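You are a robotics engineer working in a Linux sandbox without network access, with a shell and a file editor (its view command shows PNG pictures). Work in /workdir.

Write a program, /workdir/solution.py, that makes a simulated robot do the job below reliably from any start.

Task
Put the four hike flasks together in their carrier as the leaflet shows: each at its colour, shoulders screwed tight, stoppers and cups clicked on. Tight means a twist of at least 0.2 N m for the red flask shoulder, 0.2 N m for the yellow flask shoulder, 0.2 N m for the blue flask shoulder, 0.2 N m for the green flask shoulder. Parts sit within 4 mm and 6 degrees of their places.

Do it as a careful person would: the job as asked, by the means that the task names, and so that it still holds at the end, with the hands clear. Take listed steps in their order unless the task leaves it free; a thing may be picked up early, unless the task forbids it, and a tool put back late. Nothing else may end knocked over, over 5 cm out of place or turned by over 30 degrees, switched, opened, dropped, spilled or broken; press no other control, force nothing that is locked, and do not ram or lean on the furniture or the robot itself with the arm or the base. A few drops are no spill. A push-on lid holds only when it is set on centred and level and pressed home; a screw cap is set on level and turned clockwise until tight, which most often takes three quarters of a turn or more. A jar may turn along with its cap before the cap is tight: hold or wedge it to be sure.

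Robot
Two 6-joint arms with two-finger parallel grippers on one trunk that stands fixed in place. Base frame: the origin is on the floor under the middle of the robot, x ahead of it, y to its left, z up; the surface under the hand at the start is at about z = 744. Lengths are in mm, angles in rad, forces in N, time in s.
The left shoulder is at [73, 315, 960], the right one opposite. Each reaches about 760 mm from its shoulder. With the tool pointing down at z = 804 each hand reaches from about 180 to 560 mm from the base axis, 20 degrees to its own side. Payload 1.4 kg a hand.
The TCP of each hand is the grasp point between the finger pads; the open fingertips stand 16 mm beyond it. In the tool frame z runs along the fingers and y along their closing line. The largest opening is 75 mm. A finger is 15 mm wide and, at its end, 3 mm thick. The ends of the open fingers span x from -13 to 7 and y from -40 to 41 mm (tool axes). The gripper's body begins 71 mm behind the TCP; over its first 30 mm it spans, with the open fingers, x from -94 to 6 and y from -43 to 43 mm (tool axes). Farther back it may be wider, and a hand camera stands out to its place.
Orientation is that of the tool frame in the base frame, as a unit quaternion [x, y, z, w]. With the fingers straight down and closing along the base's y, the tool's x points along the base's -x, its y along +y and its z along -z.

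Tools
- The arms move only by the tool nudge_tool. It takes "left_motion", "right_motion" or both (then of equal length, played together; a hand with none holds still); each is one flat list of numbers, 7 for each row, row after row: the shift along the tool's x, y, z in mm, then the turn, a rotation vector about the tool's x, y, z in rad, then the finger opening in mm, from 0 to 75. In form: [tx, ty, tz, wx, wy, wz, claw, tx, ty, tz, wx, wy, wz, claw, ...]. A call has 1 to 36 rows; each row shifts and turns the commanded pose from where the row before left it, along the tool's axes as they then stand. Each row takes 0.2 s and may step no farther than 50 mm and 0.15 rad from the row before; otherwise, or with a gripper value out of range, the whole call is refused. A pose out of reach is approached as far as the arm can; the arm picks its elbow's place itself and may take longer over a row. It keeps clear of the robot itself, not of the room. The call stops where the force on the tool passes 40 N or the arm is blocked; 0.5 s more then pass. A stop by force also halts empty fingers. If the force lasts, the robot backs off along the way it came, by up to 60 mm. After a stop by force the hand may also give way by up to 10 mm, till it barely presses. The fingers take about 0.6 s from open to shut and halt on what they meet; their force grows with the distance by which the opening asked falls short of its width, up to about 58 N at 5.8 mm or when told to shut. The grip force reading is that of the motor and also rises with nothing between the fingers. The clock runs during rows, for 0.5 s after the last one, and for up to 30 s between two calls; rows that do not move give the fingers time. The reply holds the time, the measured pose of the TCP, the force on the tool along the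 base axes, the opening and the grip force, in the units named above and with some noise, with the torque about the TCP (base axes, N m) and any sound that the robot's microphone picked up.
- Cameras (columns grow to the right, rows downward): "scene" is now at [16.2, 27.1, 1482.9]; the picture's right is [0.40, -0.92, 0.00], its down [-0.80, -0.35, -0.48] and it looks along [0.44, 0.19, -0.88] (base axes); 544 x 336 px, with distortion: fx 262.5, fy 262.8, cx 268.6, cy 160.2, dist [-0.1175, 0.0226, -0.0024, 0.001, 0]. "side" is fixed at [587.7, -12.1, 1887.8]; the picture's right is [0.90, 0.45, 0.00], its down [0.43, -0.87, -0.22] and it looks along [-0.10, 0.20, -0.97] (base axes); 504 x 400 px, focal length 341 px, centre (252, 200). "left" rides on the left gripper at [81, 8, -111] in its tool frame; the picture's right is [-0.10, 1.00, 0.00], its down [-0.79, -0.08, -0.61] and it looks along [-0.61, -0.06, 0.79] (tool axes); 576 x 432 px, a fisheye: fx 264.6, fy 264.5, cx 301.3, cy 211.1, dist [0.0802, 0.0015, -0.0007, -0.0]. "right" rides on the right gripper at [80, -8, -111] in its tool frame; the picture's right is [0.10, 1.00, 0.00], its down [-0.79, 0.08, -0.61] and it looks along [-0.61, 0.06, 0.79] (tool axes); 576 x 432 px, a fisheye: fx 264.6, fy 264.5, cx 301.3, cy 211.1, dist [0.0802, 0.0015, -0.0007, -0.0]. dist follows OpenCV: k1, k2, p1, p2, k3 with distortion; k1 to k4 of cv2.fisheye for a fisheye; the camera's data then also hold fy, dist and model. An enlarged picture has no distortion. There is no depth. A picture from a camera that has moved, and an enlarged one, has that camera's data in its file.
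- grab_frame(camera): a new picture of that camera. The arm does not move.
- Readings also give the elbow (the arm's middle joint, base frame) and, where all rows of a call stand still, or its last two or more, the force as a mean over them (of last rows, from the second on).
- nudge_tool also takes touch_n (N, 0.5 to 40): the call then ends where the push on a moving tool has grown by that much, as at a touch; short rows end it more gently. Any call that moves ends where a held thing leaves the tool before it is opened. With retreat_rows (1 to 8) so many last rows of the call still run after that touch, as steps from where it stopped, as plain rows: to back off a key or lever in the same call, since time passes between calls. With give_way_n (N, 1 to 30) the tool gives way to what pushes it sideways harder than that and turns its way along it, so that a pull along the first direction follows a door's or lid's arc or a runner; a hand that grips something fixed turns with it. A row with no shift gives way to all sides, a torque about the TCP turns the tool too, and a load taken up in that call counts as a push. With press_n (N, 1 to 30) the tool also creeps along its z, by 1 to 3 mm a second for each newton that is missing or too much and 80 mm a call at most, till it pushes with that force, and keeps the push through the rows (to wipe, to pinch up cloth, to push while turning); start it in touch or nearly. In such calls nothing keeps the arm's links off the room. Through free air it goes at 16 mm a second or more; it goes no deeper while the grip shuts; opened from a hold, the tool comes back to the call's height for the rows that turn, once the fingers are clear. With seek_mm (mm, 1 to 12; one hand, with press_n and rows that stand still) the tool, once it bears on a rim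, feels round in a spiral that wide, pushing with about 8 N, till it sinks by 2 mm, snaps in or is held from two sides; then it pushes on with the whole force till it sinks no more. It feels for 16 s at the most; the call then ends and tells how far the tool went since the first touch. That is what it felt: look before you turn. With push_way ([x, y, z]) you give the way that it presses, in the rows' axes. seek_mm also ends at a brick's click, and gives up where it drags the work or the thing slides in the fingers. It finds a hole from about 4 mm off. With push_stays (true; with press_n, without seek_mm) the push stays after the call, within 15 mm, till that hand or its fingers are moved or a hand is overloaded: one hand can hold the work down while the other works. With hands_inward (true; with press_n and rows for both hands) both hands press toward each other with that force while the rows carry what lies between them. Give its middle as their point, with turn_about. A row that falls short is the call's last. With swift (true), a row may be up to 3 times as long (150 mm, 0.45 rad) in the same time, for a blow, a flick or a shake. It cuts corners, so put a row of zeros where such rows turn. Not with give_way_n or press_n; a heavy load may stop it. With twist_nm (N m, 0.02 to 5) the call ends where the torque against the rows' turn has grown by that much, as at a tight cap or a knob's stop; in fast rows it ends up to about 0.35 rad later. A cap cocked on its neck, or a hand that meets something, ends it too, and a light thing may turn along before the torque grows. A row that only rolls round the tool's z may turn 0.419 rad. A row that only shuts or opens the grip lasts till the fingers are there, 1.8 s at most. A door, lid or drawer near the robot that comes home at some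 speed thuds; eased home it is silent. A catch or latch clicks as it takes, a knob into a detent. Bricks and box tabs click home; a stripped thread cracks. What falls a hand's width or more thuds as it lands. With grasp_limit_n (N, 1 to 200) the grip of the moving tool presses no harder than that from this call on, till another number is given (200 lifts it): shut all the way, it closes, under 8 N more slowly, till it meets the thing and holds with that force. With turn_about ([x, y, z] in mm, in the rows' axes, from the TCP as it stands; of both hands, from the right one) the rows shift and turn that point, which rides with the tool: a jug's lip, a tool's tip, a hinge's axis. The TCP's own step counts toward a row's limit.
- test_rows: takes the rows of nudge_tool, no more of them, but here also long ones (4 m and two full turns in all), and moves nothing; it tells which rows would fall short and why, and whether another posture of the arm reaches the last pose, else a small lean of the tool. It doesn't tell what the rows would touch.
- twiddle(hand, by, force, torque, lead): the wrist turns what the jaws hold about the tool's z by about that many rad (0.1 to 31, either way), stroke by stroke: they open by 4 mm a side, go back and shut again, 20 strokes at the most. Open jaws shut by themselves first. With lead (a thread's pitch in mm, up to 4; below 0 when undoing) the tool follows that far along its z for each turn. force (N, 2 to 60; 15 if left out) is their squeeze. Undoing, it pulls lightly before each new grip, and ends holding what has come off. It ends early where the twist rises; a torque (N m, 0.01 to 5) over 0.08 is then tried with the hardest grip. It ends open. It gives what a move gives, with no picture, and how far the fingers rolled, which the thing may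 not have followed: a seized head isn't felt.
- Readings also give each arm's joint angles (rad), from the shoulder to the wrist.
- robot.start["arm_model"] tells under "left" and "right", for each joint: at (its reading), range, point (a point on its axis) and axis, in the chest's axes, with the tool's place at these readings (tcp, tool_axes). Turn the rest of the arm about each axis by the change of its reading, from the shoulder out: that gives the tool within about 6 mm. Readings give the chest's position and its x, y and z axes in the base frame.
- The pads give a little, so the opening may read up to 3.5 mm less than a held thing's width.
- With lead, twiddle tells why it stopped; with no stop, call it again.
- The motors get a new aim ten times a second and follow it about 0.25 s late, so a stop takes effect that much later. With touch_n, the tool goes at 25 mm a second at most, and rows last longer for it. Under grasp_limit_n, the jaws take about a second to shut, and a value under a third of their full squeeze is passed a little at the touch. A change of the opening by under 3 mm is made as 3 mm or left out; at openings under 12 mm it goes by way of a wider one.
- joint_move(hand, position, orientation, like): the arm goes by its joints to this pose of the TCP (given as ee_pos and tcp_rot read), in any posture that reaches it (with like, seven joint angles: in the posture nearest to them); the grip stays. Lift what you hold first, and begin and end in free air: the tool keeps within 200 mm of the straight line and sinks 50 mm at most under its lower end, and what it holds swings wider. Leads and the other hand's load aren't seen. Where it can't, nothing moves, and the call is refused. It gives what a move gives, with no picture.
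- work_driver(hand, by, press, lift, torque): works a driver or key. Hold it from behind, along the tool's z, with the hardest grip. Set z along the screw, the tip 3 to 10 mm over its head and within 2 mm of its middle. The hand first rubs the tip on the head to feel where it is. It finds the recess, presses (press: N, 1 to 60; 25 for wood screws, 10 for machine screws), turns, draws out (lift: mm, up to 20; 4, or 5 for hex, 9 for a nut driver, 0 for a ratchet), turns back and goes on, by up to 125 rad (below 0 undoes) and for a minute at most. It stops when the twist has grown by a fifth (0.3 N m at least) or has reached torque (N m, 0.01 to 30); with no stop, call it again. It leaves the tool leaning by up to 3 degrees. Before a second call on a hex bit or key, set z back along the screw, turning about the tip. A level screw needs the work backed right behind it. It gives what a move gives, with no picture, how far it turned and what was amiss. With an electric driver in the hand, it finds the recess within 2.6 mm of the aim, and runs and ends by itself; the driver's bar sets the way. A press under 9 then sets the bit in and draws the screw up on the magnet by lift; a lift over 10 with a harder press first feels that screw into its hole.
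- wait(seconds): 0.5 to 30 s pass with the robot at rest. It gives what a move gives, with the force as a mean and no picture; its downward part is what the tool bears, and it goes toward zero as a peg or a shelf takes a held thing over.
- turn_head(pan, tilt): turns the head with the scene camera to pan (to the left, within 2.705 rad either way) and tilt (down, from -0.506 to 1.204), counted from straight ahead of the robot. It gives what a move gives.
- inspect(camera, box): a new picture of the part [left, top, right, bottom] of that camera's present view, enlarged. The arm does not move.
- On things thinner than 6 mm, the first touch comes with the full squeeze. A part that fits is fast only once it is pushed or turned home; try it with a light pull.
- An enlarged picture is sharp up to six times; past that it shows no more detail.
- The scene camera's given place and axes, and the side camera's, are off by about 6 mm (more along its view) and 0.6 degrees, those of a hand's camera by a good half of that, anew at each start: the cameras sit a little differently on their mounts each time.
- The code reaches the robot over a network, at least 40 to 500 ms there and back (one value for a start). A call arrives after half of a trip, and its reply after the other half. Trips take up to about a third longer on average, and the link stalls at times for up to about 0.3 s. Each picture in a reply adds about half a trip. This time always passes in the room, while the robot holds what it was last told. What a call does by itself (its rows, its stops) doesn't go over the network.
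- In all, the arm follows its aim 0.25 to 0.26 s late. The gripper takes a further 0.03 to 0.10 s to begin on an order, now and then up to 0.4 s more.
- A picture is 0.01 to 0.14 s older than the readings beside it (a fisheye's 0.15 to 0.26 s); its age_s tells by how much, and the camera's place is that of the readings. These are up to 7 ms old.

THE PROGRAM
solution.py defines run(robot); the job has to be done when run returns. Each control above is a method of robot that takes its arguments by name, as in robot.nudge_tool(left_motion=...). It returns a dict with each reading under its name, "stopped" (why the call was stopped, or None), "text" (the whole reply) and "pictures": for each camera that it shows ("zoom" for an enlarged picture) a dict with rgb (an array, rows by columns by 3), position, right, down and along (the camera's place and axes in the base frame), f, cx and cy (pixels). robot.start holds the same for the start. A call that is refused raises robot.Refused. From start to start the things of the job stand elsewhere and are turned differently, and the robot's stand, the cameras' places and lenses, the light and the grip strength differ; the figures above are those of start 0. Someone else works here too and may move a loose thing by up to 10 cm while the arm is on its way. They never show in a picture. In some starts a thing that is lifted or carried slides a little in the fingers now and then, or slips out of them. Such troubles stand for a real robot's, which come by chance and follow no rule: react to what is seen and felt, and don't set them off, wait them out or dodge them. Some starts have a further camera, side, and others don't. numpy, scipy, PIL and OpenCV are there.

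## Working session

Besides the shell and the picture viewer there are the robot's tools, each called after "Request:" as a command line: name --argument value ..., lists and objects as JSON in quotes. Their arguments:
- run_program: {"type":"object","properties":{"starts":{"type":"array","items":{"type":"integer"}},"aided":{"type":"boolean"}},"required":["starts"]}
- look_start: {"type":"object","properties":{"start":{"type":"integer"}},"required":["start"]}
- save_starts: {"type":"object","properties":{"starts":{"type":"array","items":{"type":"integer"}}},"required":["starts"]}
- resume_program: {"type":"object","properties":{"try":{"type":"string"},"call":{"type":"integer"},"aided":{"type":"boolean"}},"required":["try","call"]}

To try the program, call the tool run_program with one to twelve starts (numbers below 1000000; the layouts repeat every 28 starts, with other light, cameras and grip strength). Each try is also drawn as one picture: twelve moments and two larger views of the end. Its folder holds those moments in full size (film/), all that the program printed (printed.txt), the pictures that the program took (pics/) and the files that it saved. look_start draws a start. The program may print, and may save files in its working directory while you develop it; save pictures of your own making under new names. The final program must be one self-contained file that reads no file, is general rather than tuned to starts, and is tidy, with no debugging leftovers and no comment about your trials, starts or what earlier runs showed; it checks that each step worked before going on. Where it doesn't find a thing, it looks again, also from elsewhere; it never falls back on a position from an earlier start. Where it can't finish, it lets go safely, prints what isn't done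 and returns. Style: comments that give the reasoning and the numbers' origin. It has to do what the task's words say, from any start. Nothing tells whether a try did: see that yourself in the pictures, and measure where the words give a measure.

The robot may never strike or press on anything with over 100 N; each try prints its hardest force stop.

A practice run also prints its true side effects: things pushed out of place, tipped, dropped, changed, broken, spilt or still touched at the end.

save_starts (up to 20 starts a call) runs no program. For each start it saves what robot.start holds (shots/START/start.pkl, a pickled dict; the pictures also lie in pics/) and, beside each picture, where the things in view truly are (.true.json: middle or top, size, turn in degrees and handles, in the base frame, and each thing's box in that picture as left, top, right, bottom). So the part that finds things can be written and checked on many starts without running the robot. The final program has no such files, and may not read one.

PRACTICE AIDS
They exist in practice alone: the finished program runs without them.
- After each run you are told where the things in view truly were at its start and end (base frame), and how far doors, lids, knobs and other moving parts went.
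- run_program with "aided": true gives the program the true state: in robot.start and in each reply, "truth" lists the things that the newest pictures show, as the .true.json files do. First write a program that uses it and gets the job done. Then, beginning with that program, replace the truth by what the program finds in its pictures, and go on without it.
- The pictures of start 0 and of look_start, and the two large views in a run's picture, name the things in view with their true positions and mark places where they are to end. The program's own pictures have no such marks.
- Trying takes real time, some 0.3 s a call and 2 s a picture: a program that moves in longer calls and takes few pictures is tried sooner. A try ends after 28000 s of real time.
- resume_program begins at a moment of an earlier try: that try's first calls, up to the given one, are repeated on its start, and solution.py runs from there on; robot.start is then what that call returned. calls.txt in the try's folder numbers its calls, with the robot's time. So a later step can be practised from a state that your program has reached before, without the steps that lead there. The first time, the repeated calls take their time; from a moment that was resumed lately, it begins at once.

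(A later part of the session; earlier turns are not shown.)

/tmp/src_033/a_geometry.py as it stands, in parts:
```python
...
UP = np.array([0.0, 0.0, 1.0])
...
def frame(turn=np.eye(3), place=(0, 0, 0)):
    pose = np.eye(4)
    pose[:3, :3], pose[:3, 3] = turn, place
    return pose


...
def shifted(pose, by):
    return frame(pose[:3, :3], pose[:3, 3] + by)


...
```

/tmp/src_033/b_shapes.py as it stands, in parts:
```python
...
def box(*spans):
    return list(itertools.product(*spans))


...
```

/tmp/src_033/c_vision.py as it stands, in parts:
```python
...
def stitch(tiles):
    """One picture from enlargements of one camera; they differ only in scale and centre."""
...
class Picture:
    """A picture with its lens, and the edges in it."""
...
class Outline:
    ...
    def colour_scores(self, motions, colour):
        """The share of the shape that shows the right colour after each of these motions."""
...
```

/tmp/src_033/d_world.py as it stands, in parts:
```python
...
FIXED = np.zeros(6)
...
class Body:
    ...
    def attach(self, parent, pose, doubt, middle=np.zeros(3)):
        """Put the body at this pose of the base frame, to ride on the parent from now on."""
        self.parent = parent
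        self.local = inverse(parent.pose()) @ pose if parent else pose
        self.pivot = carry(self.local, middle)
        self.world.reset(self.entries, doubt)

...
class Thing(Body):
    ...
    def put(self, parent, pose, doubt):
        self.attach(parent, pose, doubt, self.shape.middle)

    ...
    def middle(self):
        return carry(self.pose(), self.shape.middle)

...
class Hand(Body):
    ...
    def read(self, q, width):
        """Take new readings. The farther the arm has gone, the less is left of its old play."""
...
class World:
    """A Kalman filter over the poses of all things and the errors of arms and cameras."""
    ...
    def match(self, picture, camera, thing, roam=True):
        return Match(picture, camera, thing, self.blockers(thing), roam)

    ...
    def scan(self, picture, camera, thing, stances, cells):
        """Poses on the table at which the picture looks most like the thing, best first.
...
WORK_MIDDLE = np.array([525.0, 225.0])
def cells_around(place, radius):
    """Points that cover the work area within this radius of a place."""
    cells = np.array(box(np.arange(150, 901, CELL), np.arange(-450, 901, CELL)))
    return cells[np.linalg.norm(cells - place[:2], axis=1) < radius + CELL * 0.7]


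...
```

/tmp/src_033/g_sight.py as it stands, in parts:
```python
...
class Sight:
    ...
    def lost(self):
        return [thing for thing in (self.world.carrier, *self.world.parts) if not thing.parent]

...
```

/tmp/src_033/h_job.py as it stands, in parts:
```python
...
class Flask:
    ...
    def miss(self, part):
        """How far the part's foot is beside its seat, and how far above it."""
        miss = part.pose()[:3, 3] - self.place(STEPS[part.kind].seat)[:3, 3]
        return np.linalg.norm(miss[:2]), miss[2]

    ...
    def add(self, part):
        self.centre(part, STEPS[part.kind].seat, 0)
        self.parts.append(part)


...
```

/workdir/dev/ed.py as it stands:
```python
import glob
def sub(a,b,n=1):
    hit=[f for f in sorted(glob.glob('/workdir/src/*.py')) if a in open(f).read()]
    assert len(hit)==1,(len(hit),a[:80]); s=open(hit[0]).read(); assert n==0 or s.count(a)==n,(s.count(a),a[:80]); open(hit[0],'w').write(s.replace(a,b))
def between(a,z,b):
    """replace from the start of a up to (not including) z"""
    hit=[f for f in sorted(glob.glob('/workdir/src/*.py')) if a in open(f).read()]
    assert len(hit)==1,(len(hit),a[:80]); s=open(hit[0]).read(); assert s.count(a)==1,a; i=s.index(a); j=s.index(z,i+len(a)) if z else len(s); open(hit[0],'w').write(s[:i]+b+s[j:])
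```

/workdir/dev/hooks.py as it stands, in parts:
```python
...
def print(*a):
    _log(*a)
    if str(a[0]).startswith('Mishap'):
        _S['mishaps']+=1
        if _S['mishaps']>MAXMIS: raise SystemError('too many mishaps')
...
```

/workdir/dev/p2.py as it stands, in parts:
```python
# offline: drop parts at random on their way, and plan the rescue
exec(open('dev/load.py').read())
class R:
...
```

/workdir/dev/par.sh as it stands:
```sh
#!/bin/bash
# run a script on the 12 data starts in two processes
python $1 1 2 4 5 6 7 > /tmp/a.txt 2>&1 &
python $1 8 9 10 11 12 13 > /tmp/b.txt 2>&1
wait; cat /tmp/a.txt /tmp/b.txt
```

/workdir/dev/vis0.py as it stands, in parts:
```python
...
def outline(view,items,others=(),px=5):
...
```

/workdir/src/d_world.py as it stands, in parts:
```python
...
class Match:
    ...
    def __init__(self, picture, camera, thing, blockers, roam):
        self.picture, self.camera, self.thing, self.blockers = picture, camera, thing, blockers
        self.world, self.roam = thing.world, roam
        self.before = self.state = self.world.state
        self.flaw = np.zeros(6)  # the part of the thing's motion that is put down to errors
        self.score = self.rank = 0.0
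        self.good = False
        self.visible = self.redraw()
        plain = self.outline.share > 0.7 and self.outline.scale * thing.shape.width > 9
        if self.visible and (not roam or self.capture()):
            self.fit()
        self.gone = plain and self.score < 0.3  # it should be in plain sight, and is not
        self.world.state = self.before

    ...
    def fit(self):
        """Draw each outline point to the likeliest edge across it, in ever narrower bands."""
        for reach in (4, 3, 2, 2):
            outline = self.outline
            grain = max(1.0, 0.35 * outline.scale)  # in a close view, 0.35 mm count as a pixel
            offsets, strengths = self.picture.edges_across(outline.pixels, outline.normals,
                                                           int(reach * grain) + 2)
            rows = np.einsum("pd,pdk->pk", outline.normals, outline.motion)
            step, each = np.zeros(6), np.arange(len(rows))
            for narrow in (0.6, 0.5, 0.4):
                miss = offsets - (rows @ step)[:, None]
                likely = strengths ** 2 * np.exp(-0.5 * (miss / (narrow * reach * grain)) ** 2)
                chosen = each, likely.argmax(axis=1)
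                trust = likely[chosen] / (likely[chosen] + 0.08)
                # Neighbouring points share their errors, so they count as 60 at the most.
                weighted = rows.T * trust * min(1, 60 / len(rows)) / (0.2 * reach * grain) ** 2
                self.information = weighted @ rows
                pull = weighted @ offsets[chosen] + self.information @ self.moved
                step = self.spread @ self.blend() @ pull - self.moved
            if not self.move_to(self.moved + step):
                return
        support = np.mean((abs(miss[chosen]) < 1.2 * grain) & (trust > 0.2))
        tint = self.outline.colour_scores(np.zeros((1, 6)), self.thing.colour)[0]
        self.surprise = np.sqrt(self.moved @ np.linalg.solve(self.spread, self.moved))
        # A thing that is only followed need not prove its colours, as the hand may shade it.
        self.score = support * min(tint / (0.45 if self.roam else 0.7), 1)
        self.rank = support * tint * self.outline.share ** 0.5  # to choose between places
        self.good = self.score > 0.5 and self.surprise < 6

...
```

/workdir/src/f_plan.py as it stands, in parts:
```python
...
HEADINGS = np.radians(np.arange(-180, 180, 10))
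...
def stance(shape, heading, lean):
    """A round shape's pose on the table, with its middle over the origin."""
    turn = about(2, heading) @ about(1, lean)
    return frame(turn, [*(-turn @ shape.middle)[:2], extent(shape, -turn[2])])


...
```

View /tmp/m.jpg

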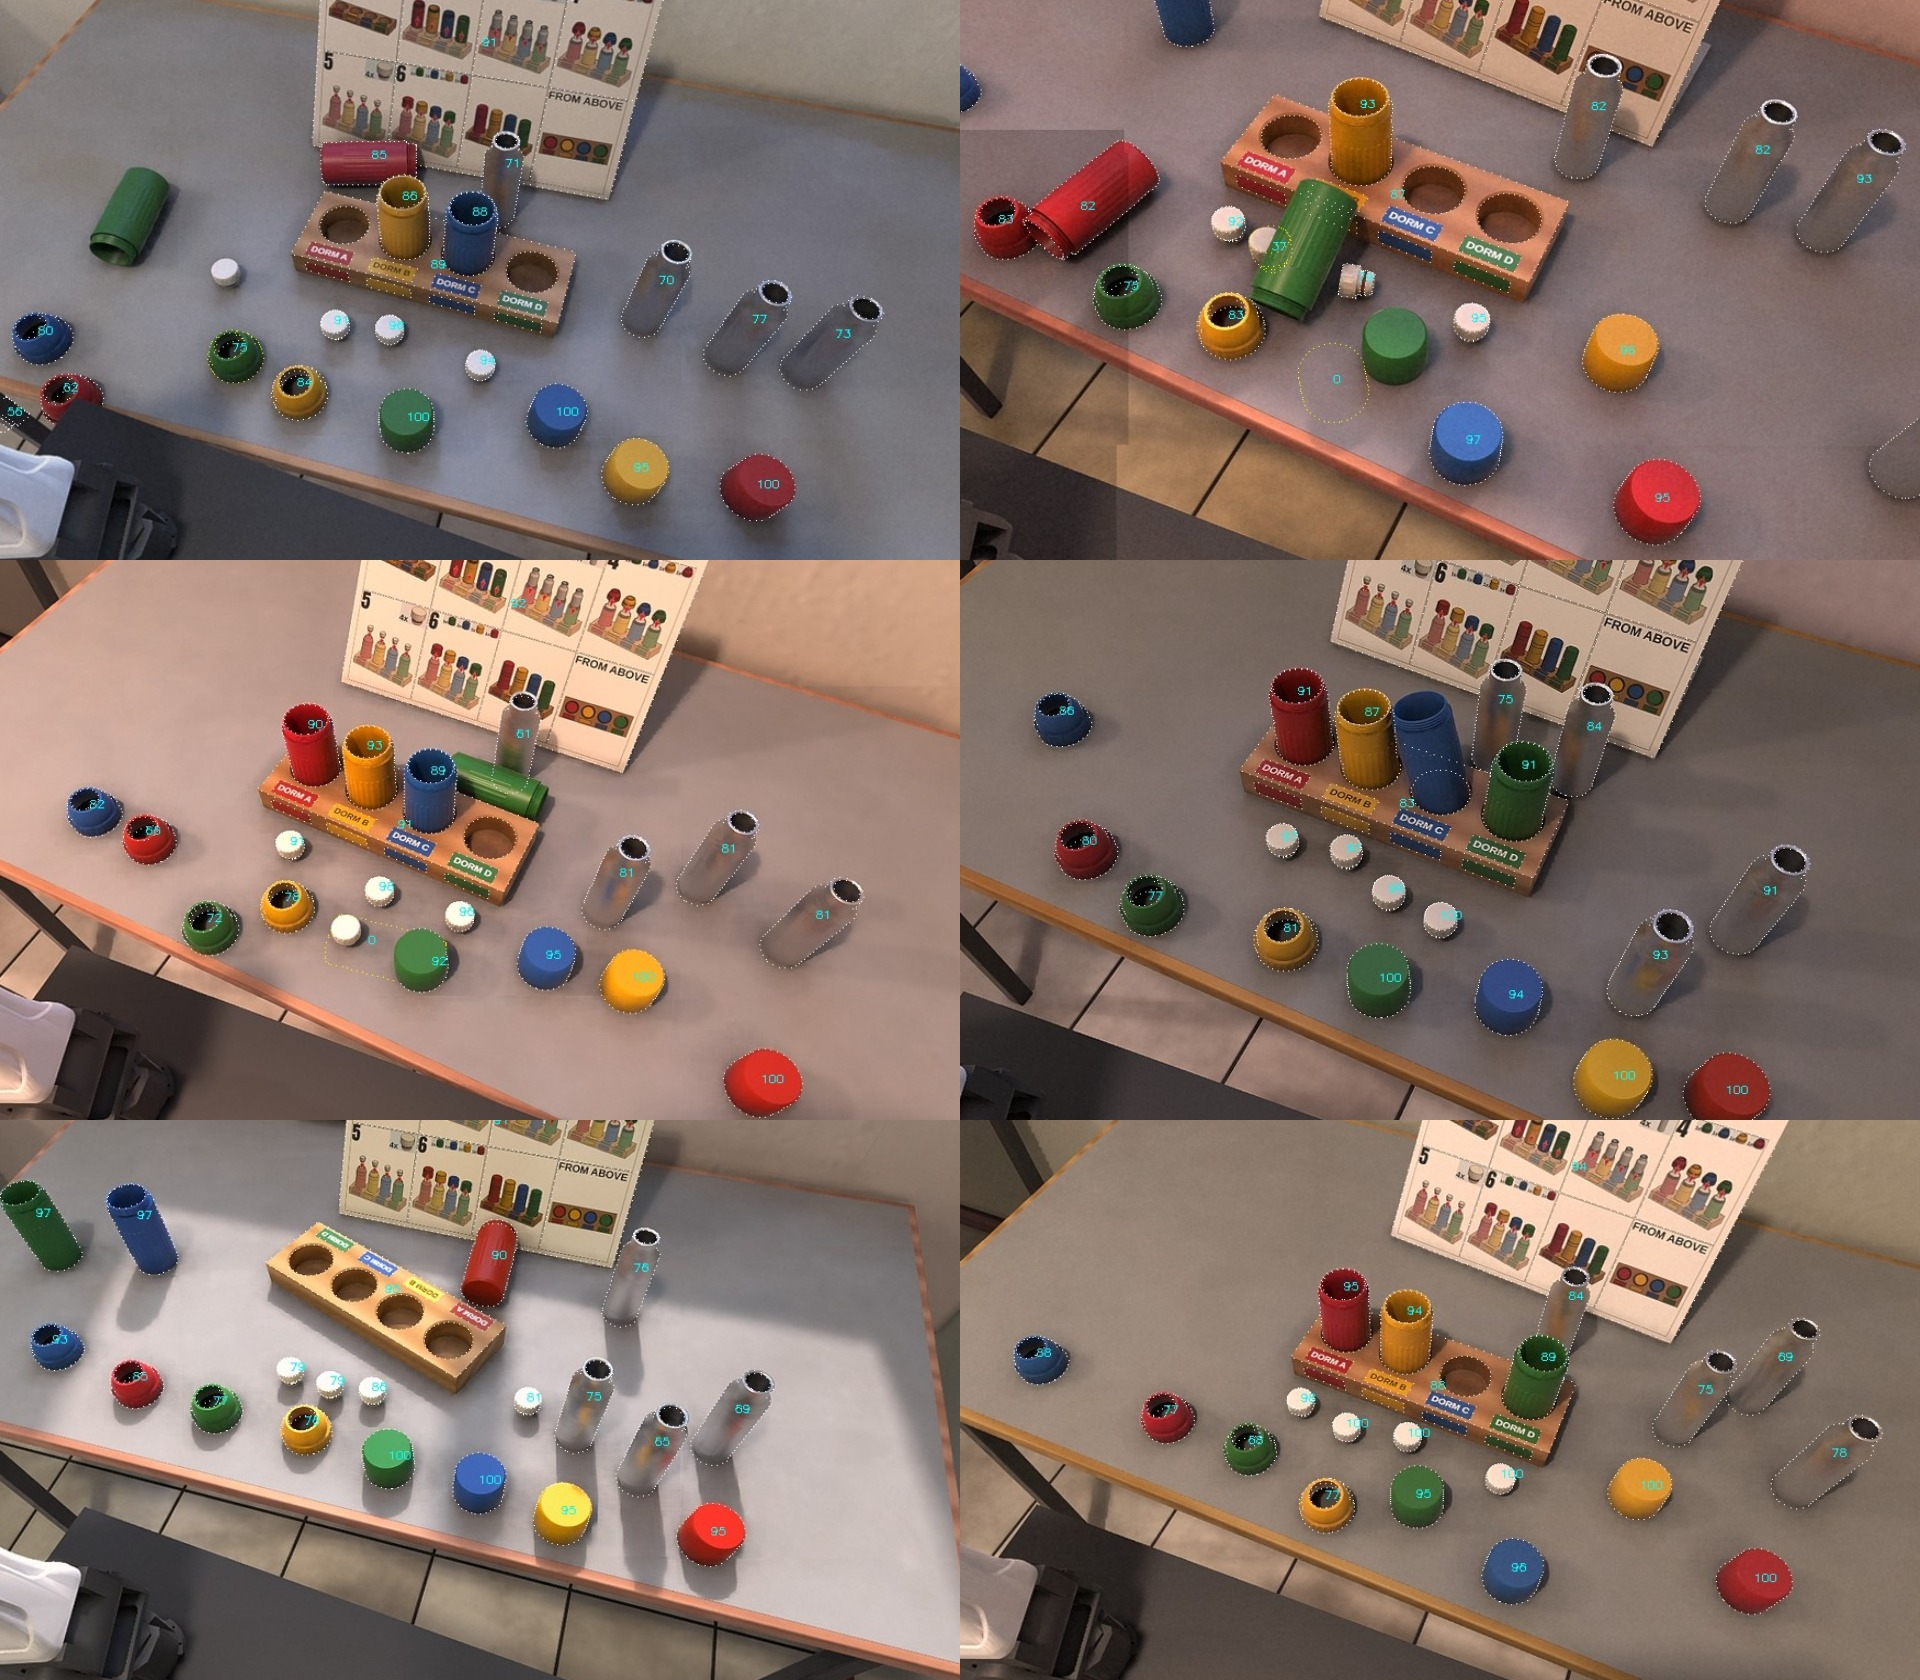

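```bash
cd /workdir && ls runs/035_start2/pics | head -30 | tr '\n' ' '; ls runs/035_start2/pics | wc -l; cat runs/035_start2/pics/$(ls runs/035_start2/pics | grep json | sed -n 8p); ls runs; du -sh runs; df -h /workdir | tail -1
```

```text
000_left.json 000_left.png 000_right.json 000_right.png 000_scene.json 000_scene.png 000_side.json 000_side.png 008_zoom.json 008_zoom.png 009_zoom.json 009_zoom.png 010_zoom.json 010_zoom.png 011_zoom.json 011_zoom.png 012_zoom.json 012_zoom.png 013_zoom.json 013_zoom.png 014_zoom.json 014_zoom.png 015_zoom.json 015_zoom.png 017_zoom.json 017_zoom.png 022_right.json 022_right.png 026_right.json 026_right.png 318
{"position": [22.5, 25.1, 1488.0], "right": [0.3441, -0.9389, 0.0], "down": [-0.7894, -0.2893, -0.5415], "along": [0.5084, 0.1863, -0.8407], "f": 899.8, "cx": 263.8, "cy": 461.3, "age_s": 0.016}002_start0
003_start0
004_start0
004_start3
004_start7
005_start0
006_start0
007_start0
008_start0
009_start0
010_start0
011_start0
012_start0
013_start0
014_start0
015_start0
016_start0
017_start0
018_start1
018_start10
018_start11
018_start12
018_start13
018_start2
018_start4
018_start5
018_start6
018_start7
018_start8
018_start9
019_start1
019_start2
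019_start4
020_start1
020_start4
021_start1
022_start7
023_start7
024_start1
024_start13
024_start2
024_start4
024_start7
024_start8
025_start10
025_start12
025_start5
025_start7
026_start10
026_start3
026_start5
026_start6
026_start7
026_start9
027_start7
028_start10
028_start3
028_start5
028_start7
029_start10
030_start0
030_start11
030_start3
030_start5
030_start7
030_start9
031_start0
031_start1
031_start10
031_start11
031_start2
031_start3
031_start4
031_start5
031_start6
031_start7
031_start8
031_start9
032_start0
032_start10
032_start11
032_start12
032_start13
032_start3
032_start4
032_start5
032_start6
032_start7
032_start8
032_start9
033_start1
033_start13
033_start2
033_start29
033_start31
033_start32
033_start35
033_start41
033_start5
033_start6
033_start8
033_start9
034_start1
034_start13
035_start0
035_start10
035_start12
035_start2
035_start3
035_start4
035_start5
035_start6
035_start8
035_start9
4.9G	runs
/dev/vda        252G  6.9G   75G   9% /
```

```bash
cd /workdir && rm -rf runs/033_start*/pics runs/033_start*/film && cat >> dev/load.py <<'E'
def load_pic(run,n,name):
    import json
    from PIL import Image
    d=json.load(open('%s/pics/%03d_%s.json'%(run,n,name))); d['rgb']=np.array(Image.open('%s/pics/%03d_%s.png'%(run,n,name)).convert('RGB')); return d
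def snaps(run): return pickle.load(open(run+'/snap.pkl','rb'))
def world_of(s,P=(1,1,.3,.003,.003,.003)):
    W=World(); TH=[W.carrier,W.leaflet]+W.parts; set_hands(W,s)
    W.covariance*=1e-4; W.table.attach(None,frame(place=s['table']*UP),FIXED)
    for th,(pose,par) in zip(TH,s['things']):
        if par not in('NoneType','Hand'): th.put({'Thing':W.carrier}.get(par,W.table),pose,np.array(P))
    return W
def set_hands(W,s):
    for side,(q,e,sh,w) in s['hands'].items():
        h=W.hands[side]; h.q=q; h.width=w; W.state[h.entries]=np.r_[e,np.zeros(6),sh]
def view_of(W,run,s):
    set_hands(W,s)
    if s['side']:
        h=W.hands[s['side']]; h.camera.attach(h,s['cam'],np.r_[.5,.5,.5,.002,.002,.002]); return Picture(dict(s['data'],rgb=load_pic(run,pic_no(run,s),s['side'])['rgb'])),h.camera
    N=pic_no(run,s); W.head.attach(None,s['cam'],np.r_[.5,.5,.5,.0005,.0005,.0005]); return Picture(stitch([load_pic(run,k,'zoom') for k in N])),W.head
def pic_no(run,s):
    S=[x['n'] for x in snaps(run) if x['side']==s['side']]; i=S.index(s['n'])
    P=sorted(int(os.path.basename(p).split('_')[0]) for p in glob.glob(run+'/pics/*_%s.png'%(s['side'] or 'zoom'))); P=[p for p in P if p]
    return P[i] if s['side'] else P[9*i:9*i+9]
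E
cat > dev/s0.py <<'E'
exec(open('dev/load.py').read())
# list the distinct fallen truths at each overview
for st in (0,2,3,4,5,6,8,9,10,12):
    run='runs/035_start%d'%st; seen=set(); o=[]
    for s in snaps(run):
        if not s['side'] and s['truth']:
            for t in s['truth']:
                k=(t['name'],tuple(np.round(np.array(t['centre'])/15)))
                if t['tilt']>4 and k not in seen: seen.add(k); o.append('%d:%s%s t%d'%(s['n'],t['name'].replace('flask ',''),[int(x) for x in np.array(t['centre'])-s['table']*UP],t['tilt']))
    print(st,*o)
print(s['truth'][1])
E
python dev/s0.py
```

```text
0 73:blue case[309, 417, 28] t90 100:yellow case[433, 383, 29] t90 100:blue case[306, 420, 29] t90 127:red case[615, 324, 29] t90 154:green case[423, 575, 29] t90
2 71:red case[436, 485, 27] t90 102:green case[443, 262, 45] t111 350:green case[443, 263, 44] t111
3 70:blue case[274, 435, 27] t90 100:green case[454, 146, 67] t89 278:green case[468, 161, 69] t74 333:green case[480, 158, 69] t76 382:green case[508, 149, 68] t89 428:green case[553, 129, 29] t90
4 151:blue case[551, 166, 88] t18
5 71:red case[701, 186, 26] t90 98:yellow case[997, 561, 26] t90
6 156:blue case[465, 186, 29] t90
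8 149:blue case[254, 1216, -710] t90
9 285:liner[438, 213, 42] t110 318:liner[654, 379, 26] t90
10 181:green case[457, 48, 25] t90 181:stopper[484, 232, 12] t90 238:blue case[572, 106, 65] t91
12 218:liner[527, -225, 23] t90 246:liner[381, -194, 24] t90 246:liner[632, -451, 24] t90 279:liner[543, -162, 24] t90 308:liner[565, -693, -714] t90 308:liner[503, -164, 25] t90
{'name': 'red flask case', 'centre': [580.0, 221.0, 811.0], 'size': [60.0, 60.0, 125.0], 'yaw': -23.0, 'tilt': 0, 'foot_top_z': [748.0, 873.0]}
```

```bash
cd /workdir && python - <<'E'
exec(open('dev/ed.py').read())
sub('''        support = np.mean((abs(miss[chosen]) < 1.2 * grain) & (trust > 0.2))
        tint = self.outline.colour_scores(np.zeros((1, 6)), self.thing.colour)[0]
''','''        support = np.mean((abs(miss[chosen]) < 1.2 * grain) & (trust > 0.2))
        tint = self.outline.colour_scores(np.zeros((1, 6)), self.thing.colour)[0]
        self.support, self.tint = support, tint
''')
sub("self.score = self.rank = 0.0","self.score = self.rank = self.support = self.tint = 0.0")
E
cat > dev/s1.py <<'E'
exec(open('dev/load.py').read())
CASES={1:[(0,73,'blue case'),(0,100,'yellow case'),(0,127,'red case')],2:[(2,102,'green case'),(3,100,'green case')],4:[(3,278,'green case'),(3,382,'green case'),(3,428,'green case')],5:[(4,151,'blue case'),(5,98,'yellow case')],
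8:[(8,149,'blue case'),(9,285,'liner'),(9,318,'liner')],9:[(10,181,'green case'),(10,181,'stopper'),(10,238,'blue case')],10:[(12,218,'liner'),(12,246,'liner'),(0,100,'stopper')]}
def show(m,W,th,T):
    W.state=m.state; c=[t for t in T if t['name'].endswith(th.kind) and (th.colour=='grey' or t['name'].startswith(th.colour))]; t=min(c,key=lambda t:np.linalg.norm(t['centre']-th.middle()))
    r='s%.2f t%.2f v%.2f r%.2f e%3.0f a%3.0f'%(m.support,m.tint,m.outline.share,m.rank,np.linalg.norm(t['centre']-th.middle()),np.degrees(np.arccos(np.clip(th.pose()[2,2],-1,1)))-t['tilt']); W.state=m.before; return r
for k in map(int,sys.argv[1:]):
  for st,n,name in CASES.get(k,[]):
    run='runs/035_start%d'%st; s=next(s for s in snaps(run) if s['n']==n); W=world_of(s); pic,cam=view_of(W,run,s); T=s['truth']
    like=[p for p in W.parts if str(p)==name]; lost=[p for p in like if not p.parent or not W.match(pic,cam,p).good] or like[:1]
    for p in lost: p.parent=None
    th=lost[0]; t0=time.time()
    leans=[(0,0),(0,np.pi),*box(HEADINGS[::2],[np.pi/2])]; st_=[stance(th.shape,*l) for l in leans]
    poses=W.scan(pic,cam,th,st_,cells_around(WORK_MIDDLE,1000))[:5]+W.scan(pic,cam,th,[shifted(x,40*UP) for x in st_],cells_around(W.carrier.middle(),150))[:3]
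    print(st,n,name,'%.0fs'%(time.time()-t0))
    for pose in poses:
        th.put(W.table,pose,[50,50,0,0,0,.3]); a=show(W.match(pic,cam,th,roam=False),W,th,T)
        th.put(W.table,pose,[12,12,12,.2,.2,.15]); b=show(W.match(pic,cam,th,roam=True),W,th,T)
        print('   ',a,'|',b,flush=True)
E
time dev/par.sh dev/s1.py
```

```text
0 73 blue case 23s
    s0.46 t0.96 v0.97 r0.43 e  9 a  0 | s0.85 t1.00 v0.96 r0.83 e  6 a -1
    s0.36 t0.99 v0.95 r0.35 e  9 a  0 | s0.64 t1.00 v0.92 r0.62 e  5 a  1
    s0.71 t1.00 v0.95 r0.69 e  4 a  0 | s0.85 t1.00 v0.96 r0.83 e  3 a -1
    s0.36 t0.90 v0.91 r0.31 e  6 a  0 | s0.84 t1.00 v0.96 r0.82 e  3 a -1
    s0.57 t0.98 v0.95 r0.54 e  5 a  0 | s0.67 t1.00 v0.94 r0.64 e  2 a -0
0 100 yellow case 23s
    s0.90 t1.00 v0.98 r0.89 e  3 a  0 | s0.90 t1.00 v0.98 r0.89 e  3 a -0
    s0.67 t1.00 v0.97 r0.66 e  2 a  0 | s0.73 t0.97 v0.97 r0.70 e  9 a 12
    s0.90 t1.00 v0.98 r0.89 e  3 a  0 | s0.90 t1.00 v0.98 r0.89 e  5 a -0
    s0.43 t0.50 v0.53 r0.16 e500 a 90 | s0.00 t0.00 v0.17 r0.00 e499 a 73
    s0.35 t0.76 v0.89 r0.26 e207 a 90 | s0.88 t0.58 v1.00 r0.51 e212 a 67
    s0.62 t0.90 v0.95 r0.55 e 46 a  0 | s0.66 t1.00 v0.97 r0.65 e 27 a  1
    s0.49 t0.83 v0.98 r0.41 e 45 a  0 | s0.90 t1.00 v0.98 r0.89 e 28 a -0
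    s0.29 t0.56 v1.00 r0.16 e 70 a  0 | s0.41 t0.58 v1.00 r0.24 e 59 a 10
0 127 red case 22s
    s0.84 t1.00 v1.00 r0.84 e  3 a  0 | s0.84 t1.00 v1.00 r0.84 e  3 a -1
    s0.84 t1.00 v1.00 r0.84 e  3 a  0 | s0.84 t1.00 v1.00 r0.84 e  2 a -1
    s0.61 t0.99 v1.00 r0.61 e  3 a  0 | s0.63 t1.00 v1.00 r0.63 e  4 a  2
    s0.63 t1.00 v1.00 r0.63 e  3 a  0 | s0.63 t1.00 v1.00 r0.63 e  4 a  2
    s0.43 t0.87 v1.00 r0.38 e  8 a  0 | s0.84 t1.00 v1.00 r0.84 e  5 a -1
    s0.55 t0.79 v1.00 r0.43 e 57 a  0 | s0.67 t0.80 v1.00 r0.54 e 60 a  8
    s0.85 t1.00 v1.00 r0.85 e 57 a  0 | s0.85 t1.00 v1.00 r0.85 e 44 a -0
    s0.66 t0.81 v1.00 r0.54 e 59 a  0 | s0.61 t0.86 v1.00 r0.53 e 71 a 13
2 102 green case 23s
    s0.61 t0.83 v0.99 r0.50 e 31 a-21 | s0.65 t0.83 v1.00 r0.54 e 13 a-30
    s0.79 t1.00 v1.00 r0.79 e 21 a-21 | s0.87 t1.00 v1.00 r0.87 e  7 a  4
    s0.61 t0.83 v1.00 r0.51 e 37 a-21 | s0.65 t0.83 v1.00 r0.54 e 14 a-30
    s0.33 t0.62 v0.98 r0.20 e167 a 69 | s0.70 t0.12 v0.95 r0.08 e167 a 38
    s0.38 t1.00 v0.98 r0.38 e 17 a-21 | s0.64 t0.83 v1.00 r0.54 e 10 a-30
    s0.64 t0.87 v1.00 r0.56 e 26 a-21 | s0.66 t0.83 v1.00 r0.55 e 20 a-31
    s0.75 t1.00 v1.00 r0.75 e 29 a-21 | s0.78 t1.00 v1.00 r0.78 e 13 a -9
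    s0.70 t1.00 v1.00 r0.70 e 29 a-21 | s0.77 t1.00 v1.00 r0.77 e 18 a-15
3 100 green case 23s
    s0.80 t1.00 v1.00 r0.80 e 45 a  1 | s0.00 t0.00 v0.10 r0.00 e 57 a -2
    s0.63 t0.83 v1.00 r0.53 e 50 a  1 | s0.74 t1.00 v0.93 r0.71 e 43 a 32
    s0.42 t0.96 v1.00 r0.41 e 43 a  1 | s0.81 t1.00 v1.00 r0.81 e 25 a  1
    s0.39 t0.67 v1.00 r0.26 e 44 a  1 | s0.81 t1.00 v1.00 r0.81 e 17 a  0
    s0.47 t0.87 v0.27 r0.21 e 51 a  1 | s0.73 t1.00 v0.91 r0.70 e 39 a 33
    s0.80 t1.00 v1.00 r0.80 e  3 a  1 | s0.80 t1.00 v1.00 r0.80 e  2 a  1
    s0.65 t1.00 v0.96 r0.64 e  3 a  1 | s0.67 t1.00 v0.93 r0.64 e  2 a -2
    s0.53 t0.91 v0.95 r0.47 e 24 a  1 | s0.80 t1.00 v1.00 r0.80 e  7 a  1
3 278 green case 22s
    s0.71 t1.00 v0.54 r0.52 e 47 a 16 | s0.70 t1.00 v0.53 r0.51 e 42 a 17
    s0.89 t0.50 v0.26 r0.23 e189 a106 | s0.00 t0.00 v0.19 r0.00 e196 a 96
    s0.70 t1.00 v0.38 r0.43 e 48 a 16 | s0.74 t0.86 v0.94 r0.62 e 35 a 31
    s0.54 t0.63 v1.00 r0.34 e 58 a 16 | s0.90 t1.00 v1.00 r0.90 e 20 a -1
    s0.34 t0.58 v0.56 r0.15 e 42 a 16 | s0.88 t1.00 v1.00 r0.88 e 17 a -0
    s0.64 t1.00 v0.85 r0.59 e  4 a 16 | s0.72 t0.90 v0.96 r0.63 e  6 a 31
    s0.67 t1.00 v0.56 r0.50 e  5 a 16 | s0.89 t1.00 v1.00 r0.89 e  4 a -1
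    s0.49 t0.74 v0.88 r0.34 e 20 a 16 | s0.61 t1.00 v1.00 r0.61 e  3 a 33
3 382 green case 22s
    s0.59 t0.59 v0.94 r0.33 e 39 a  1 | s0.84 t0.98 v1.00 r0.82 e 20 a  0
    s0.90 t0.99 v1.00 r0.89 e 46 a  1 | s0.85 t0.99 v1.00 r0.83 e 29 a -1
    s0.90 t0.50 v0.32 r0.26 e198 a 91 | s1.00 t0.50 v0.35 r0.30 e201 a 87
    s0.74 t0.96 v0.63 r0.57 e 47 a  1 | s0.80 t0.98 v0.97 r0.77 e 33 a-13
    s0.42 t0.61 v0.58 r0.20 e 41 a  1 | s0.65 t0.99 v1.00 r0.64 e 21 a  3
    s0.88 t0.99 v1.00 r0.87 e  5 a  1 | s0.85 t0.98 v1.00 r0.84 e  5 a  0
    s0.67 t0.99 v1.00 r0.66 e  5 a  1 | s0.67 t0.99 v1.00 r0.66 e  5 a  2
    s0.59 t0.89 v1.00 r0.53 e  8 a  1 | s0.87 t0.99 v1.00 r0.86 e  8 a  2
3 428 green case 22s
    s0.66 t0.93 v0.47 r0.42 e  5 a  0 | s0.71 t0.90 v0.49 r0.45 e  7 a -7
    s0.80 t0.94 v0.54 r0.55 e  5 a  0 | s0.80 t0.94 v0.54 r0.55 e  4 a -0
    s0.92 t0.50 v0.39 r0.29 e228 a 90 | s0.00 t0.00 v0.19 r0.00 e229 a 82
    s0.42 t0.76 v0.69 r0.26 e 15 a  0 | s0.32 t0.65 v1.00 r0.21 e 33 a-10
    s0.31 t0.58 v0.97 r0.18 e 44 a 90 | s0.35 t0.77 v0.81 r0.24 e 49 a 51
    s0.54 t0.74 v0.67 r0.32 e 54 a  0 | s0.48 t0.81 v0.76 r0.34 e 55 a  4
    s0.52 t0.81 v0.84 r0.39 e 54 a  0 | s0.50 t0.81 v0.87 r0.38 e 57 a-10
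    s0.44 t0.81 v0.87 r0.33 e 56 a  0 | s0.50 t0.81 v0.87 r0.38 e 59 a-10
4 151 blue case 24s
    s0.73 t0.97 v0.92 r0.68 e 76 a 72 | s0.48 t1.00 v0.96 r0.47 e 42 a 79
    s0.42 t0.65 v1.00 r0.27 e 38 a-18 | s0.92 t1.00 v0.78 r0.82 e 24 a  0
    s0.29 t0.86 v0.84 r0.22 e 85 a 72 | s0.31 t0.88 v0.86 r0.26 e 60 a 95
    s0.37 t0.67 v1.00 r0.24 e 38 a-18 | s0.92 t1.00 v0.80 r0.82 e 25 a  0
    s0.50 t0.62 v0.35 r0.18 e 94 a 72 | s0.00 t0.00 v0.20 r0.00 e 93 a 72
    s0.49 t0.70 v1.00 r0.34 e 24 a-18 | s0.89 t1.00 v0.79 r0.79 e 10 a  0
    s0.44 t0.76 v1.00 r0.33 e 26 a162 | s0.84 t1.00 v0.66 r0.68 e 12 a150
    s0.66 t0.99 v0.92 r0.63 e 25 a 72 | s0.58 t1.00 v0.94 r0.56 e 14 a 74
5 98 yellow case 23s
    s0.40 t0.90 v0.75 r0.31 e858 a 90 | s0.88 t1.00 v0.94 r0.86 e863 a 60
    s0.40 t0.70 v1.00 r0.28 e507 a  0 | s0.00 t0.00 v0.22 r0.00 e482 a 27
    s0.00 t0.00 v0.00 r0.00 e491 a  0 | s0.62 t0.73 v1.00 r0.45 e507 a 18
    s0.36 t0.71 v1.00 r0.25 e565 a  0 | s0.56 t0.75 v1.00 r0.42 e587 a 28
    s0.63 t0.65 v0.82 r0.37 e557 a  0 | s0.59 t0.65 v0.99 r0.38 e564 a  1
    s0.37 t0.72 v1.00 r0.27 e578 a  0 | s0.61 t0.72 v1.00 r0.44 e586 a 19
    s0.38 t0.71 v1.00 r0.27 e597 a  0 | s0.61 t0.72 v1.00 r0.44 e592 a 19
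    s0.53 t0.81 v1.00 r0.43 e477 a  0 | s0.61 t0.80 v1.00 r0.49 e490 a 25
8 149 blue case 23s
    s0.52 t0.97 v1.00 r0.51 e1457 a 90 | s0.97 t1.00 v0.83 r0.88 e1444 a 75
    s0.30 t0.52 v0.90 r0.15 e986 a 90 | s0.80 t0.50 v1.00 r0.40 e970 a 49
    s0.49 t0.86 v1.00 r0.42 e1455 a 90 | s0.58 t0.38 v1.00 r0.22 e1447 a 78
    s0.33 t0.83 v1.00 r0.27 e1459 a-90 | s0.47 t0.26 v1.00 r0.12 e1460 a-77
    s0.30 t0.59 v0.97 r0.17 e991 a  0 | s0.87 t0.33 v1.00 r0.29 e972 a 48
9 285 liner 23s
    s0.52 t0.87 v1.00 r0.45 e 41 a-20 | s0.66 t0.86 v0.97 r0.56 e 26 a-30
    s0.64 t0.97 v1.00 r0.62 e135 a 90 | s0.00 t0.00 v0.00 r0.00 e137 a 92
    s0.88 t1.00 v0.67 r0.72 e108 a 90 | s0.00 t0.00 v0.00 r0.00 e107 a 86
    s0.57 t0.48 v0.92 r0.26 e 30 a-20 | s0.78 t0.88 v1.00 r0.69 e 28 a  7
    s0.00 t0.00 v0.10 r0.00 e108 a 90 | s0.00 t0.00 v0.00 r0.00 e112 a 93
    s0.65 t0.85 v1.00 r0.56 e 22 a-20 | s0.67 t0.88 v0.97 r0.58 e 15 a-28
    s0.65 t0.85 v1.00 r0.56 e 22 a-20 | s0.67 t0.88 v0.97 r0.58 e 19 a-28
    s0.44 t0.94 v1.00 r0.42 e151 a 90 | s0.36 t0.90 v1.00 r0.33 e147 a 77
9 318 liner 23s
    s0.64 t0.97 v0.98 r0.61 e209 a 90 | s0.48 t0.93 v1.00 r0.45 e207 a 92
    s0.00 t0.00 v0.08 r0.00 e209 a 90 | s0.70 t1.00 v0.92 r0.67 e209 a 92
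    s0.43 t0.86 v1.00 r0.37 e481 a-20 | s0.48 t1.00 v1.00 r0.48 e480 a  1
    s0.00 t0.00 v0.24 r0.00 e201 a  0 | s0.00 t0.00 v0.12 r0.00 e201 a -4
    s0.48 t0.83 v1.00 r0.40 e 55 a 70 | s0.82 t0.97 v0.77 r0.69 e 37 a 36
    s0.65 t0.85 v1.00 r0.56 e 21 a-20 | s0.66 t0.86 v1.00 r0.56 e 15 a-26
    s0.57 t0.94 v1.00 r0.54 e 33 a-20 | s0.75 t0.95 v0.85 r0.66 e 17 a  7
    s0.53 t0.62 v0.69 r0.28 e 60 a-20 | s0.68 t0.92 v0.95 r0.61 e 15 a-13
10 181 green case 23s
    s0.89 t1.00 v0.85 r0.82 e  6 a  0 | s0.88 t1.00 v0.85 r0.81 e 10 a -1
    s0.53 t0.91 v1.00 r0.48 e154 a 90 | s0.81 t0.65 v1.00 r0.52 e160 a 66
    s0.73 t1.00 v0.86 r0.68 e  5 a  0 | s0.69 t1.00 v0.86 r0.64 e 10 a  2
    s0.48 t0.76 v1.00 r0.37 e  5 a  0 | s0.74 t1.00 v0.86 r0.68 e  9 a  2
    s0.48 t0.78 v0.91 r0.36 e 22 a  0 | s0.73 t1.00 v0.86 r0.68 e  1 a  1
    s0.31 t0.50 v1.00 r0.16 e 85 a-90 | s0.41 t0.55 v1.00 r0.23 e 90 a-86
    s0.33 t0.57 v1.00 r0.19 e 88 a 90 | s0.60 t0.00 v1.00 r0.00 e113 a 48
    s0.38 t0.50 v1.00 r0.19 e 56 a  0 | s0.28 t0.59 v1.00 r0.16 e 66 a 38
10 181 stopper 22s
    s0.00 t0.00 v0.25 r0.00 e  6 a  0 | s0.00 t0.00 v0.23 r0.00 e  5 a  5
    s0.00 t0.00 v0.24 r0.00 e252 a-90 | s0.85 t0.50 v0.35 r0.25 e252 a-79
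    s0.98 t0.50 v0.36 r0.29 e 34 a-90 | s1.00 t1.00 v0.78 r0.88 e 34 a-87
    s0.72 t0.94 v1.00 r0.67 e  8 a  0 | s0.73 t0.97 v1.00 r0.71 e  3 a -1
    s0.00 t0.00 v0.24 r0.00 e  6 a  0 | s0.95 t0.50 v0.39 r0.30 e  6 a  8
    s1.00 t1.00 v0.53 r0.73 e 70 a-90 | s0.00 t0.00 v0.24 r0.00 e 57 a-84
    s0.88 t0.50 v0.32 r0.25 e 55 a  0 | s0.12 t1.00 v0.93 r0.11 e 53 a 26
    s0.74 t0.91 v1.00 r0.67 e 55 a  0 | s0.64 t0.99 v1.00 r0.64 e 53 a -6
10 238 blue case 23s
    s0.81 t1.00 v1.00 r0.81 e 45 a -1 | s0.86 t1.00 v1.00 r0.86 e 29 a  2
    s0.77 t1.00 v1.00 r0.77 e 45 a -1 | s0.00 t0.00 v0.14 r0.00 e 56 a -4
    s0.56 t0.96 v0.84 r0.49 e219 a 89 | s0.82 t0.98 v0.86 r0.74 e231 a 68
    s0.56 t0.96 v0.84 r0.49 e219 a 89 | s0.81 t1.00 v0.87 r0.75 e229 a 58
    s0.55 t1.00 v0.59 r0.43 e 45 a -1 | s0.75 t1.00 v1.00 r0.75 e 27 a -3
    s0.86 t1.00 v1.00 r0.86 e  7 a -1 | s0.86 t1.00 v1.00 r0.86 e  7 a  2
    s0.75 t1.00 v1.00 r0.75 e  8 a -1 | s0.75 t1.00 v1.00 r0.75 e  7 a -3
    s0.42 t0.77 v1.00 r0.32 e 22 a -1 | s0.89 t1.00 v1.00 r0.89 e  4 a  3
12 218 liner 25s
    s0.59 t1.00 v1.00 r0.59 e874 a180 | s0.62 t1.00 v1.00 r0.62 e868 a171
    s0.82 t1.00 v0.57 r0.62 e  3 a  0 | s0.79 t1.00 v0.51 r0.57 e  4 a  3
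    s0.51 t0.92 v1.00 r0.47 e880 a  0 | s0.54 t0.95 v1.00 r0.52 e884 a 16
    s0.62 t0.94 v1.00 r0.58 e849 a180 | s0.64 t1.00 v1.00 r0.64 e855 a169
    s0.55 t1.00 v1.00 r0.55 e894 a180 | s0.62 t1.00 v1.00 r0.62 e888 a169
    s0.80 t1.00 v0.58 r0.61 e 57 a  0 | s0.80 t1.00 v0.87 r0.74 e 46 a  6
    s0.40 t1.00 v0.83 r0.37 e 54 a 90 | s0.14 t1.00 v0.59 r0.10 e 62 a 84
    s0.36 t0.99 v0.88 r0.33 e 56 a 90 | s0.12 t1.00 v0.80 r0.10 e 42 a 91
12 246 liner 25s
    s0.85 t1.00 v0.85 r0.78 e  3 a  0 | s0.84 t1.00 v0.77 r0.74 e  4 a  0
    s0.70 t0.95 v0.88 r0.62 e844 a180 | s0.77 t0.89 v0.92 r0.66 e847 a156
    s0.81 t1.00 v1.00 r0.81 e  5 a  0 | s0.74 t1.00 v0.59 r0.57 e  6 a  3
    s0.00 t0.00 v0.21 r0.00 e172 a180 | s0.00 t0.00 v0.21 r0.00 e172 a180
    s0.62 t1.00 v0.93 r0.60 e 28 a180 | s0.95 t1.00 v0.59 r0.73 e 18 a174
    s0.84 t1.00 v0.86 r0.78 e 56 a  0 | s0.87 t1.00 v0.86 r0.80 e 46 a  1
    s0.37 t0.98 v0.79 r0.32 e 52 a 90 | s0.06 t1.00 v0.75 r0.05 e 38 a 87
    s0.33 t1.00 v0.77 r0.29 e198 a 90 | s0.34 t0.96 v0.75 r0.28 e203 a104
0 100 stopper 22s
    s0.89 t0.50 v0.70 r0.37 e178 a  0 | s0.96 t0.50 v0.51 r0.34 e177 a  3
    s0.90 t0.50 v0.73 r0.38 e 66 a  0 | s0.06 t0.67 v0.90 r0.04 e 66 a 25
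    s0.86 t0.50 v0.72 r0.37 e  4 a  0 | s0.90 t0.50 v0.43 r0.30 e  2 a  5
    s0.67 t0.96 v1.00 r0.64 e 85 a180 | s0.00 t0.00 v0.24 r0.00 e 63 a159
    s0.92 t0.50 v0.73 r0.39 e 66 a  0 | s0.96 t1.00 v1.00 r0.96 e 66 a  5
    s0.93 t0.50 v0.53 r0.34 e185 a  0 | s0.09 t1.00 v1.00 r0.09 e188 a  4
    s0.93 t0.50 v0.61 r0.36 e 85 a  0 | s0.88 t1.00 v0.96 r0.86 e 80 a  4
    s0.91 t0.50 v0.60 r0.35 e 49 a  0 | s0.94 t0.50 v0.46 r0.32 e 41 a  5
real	3m55.818s
user	7m29.483s
sys	0m0.786s
```

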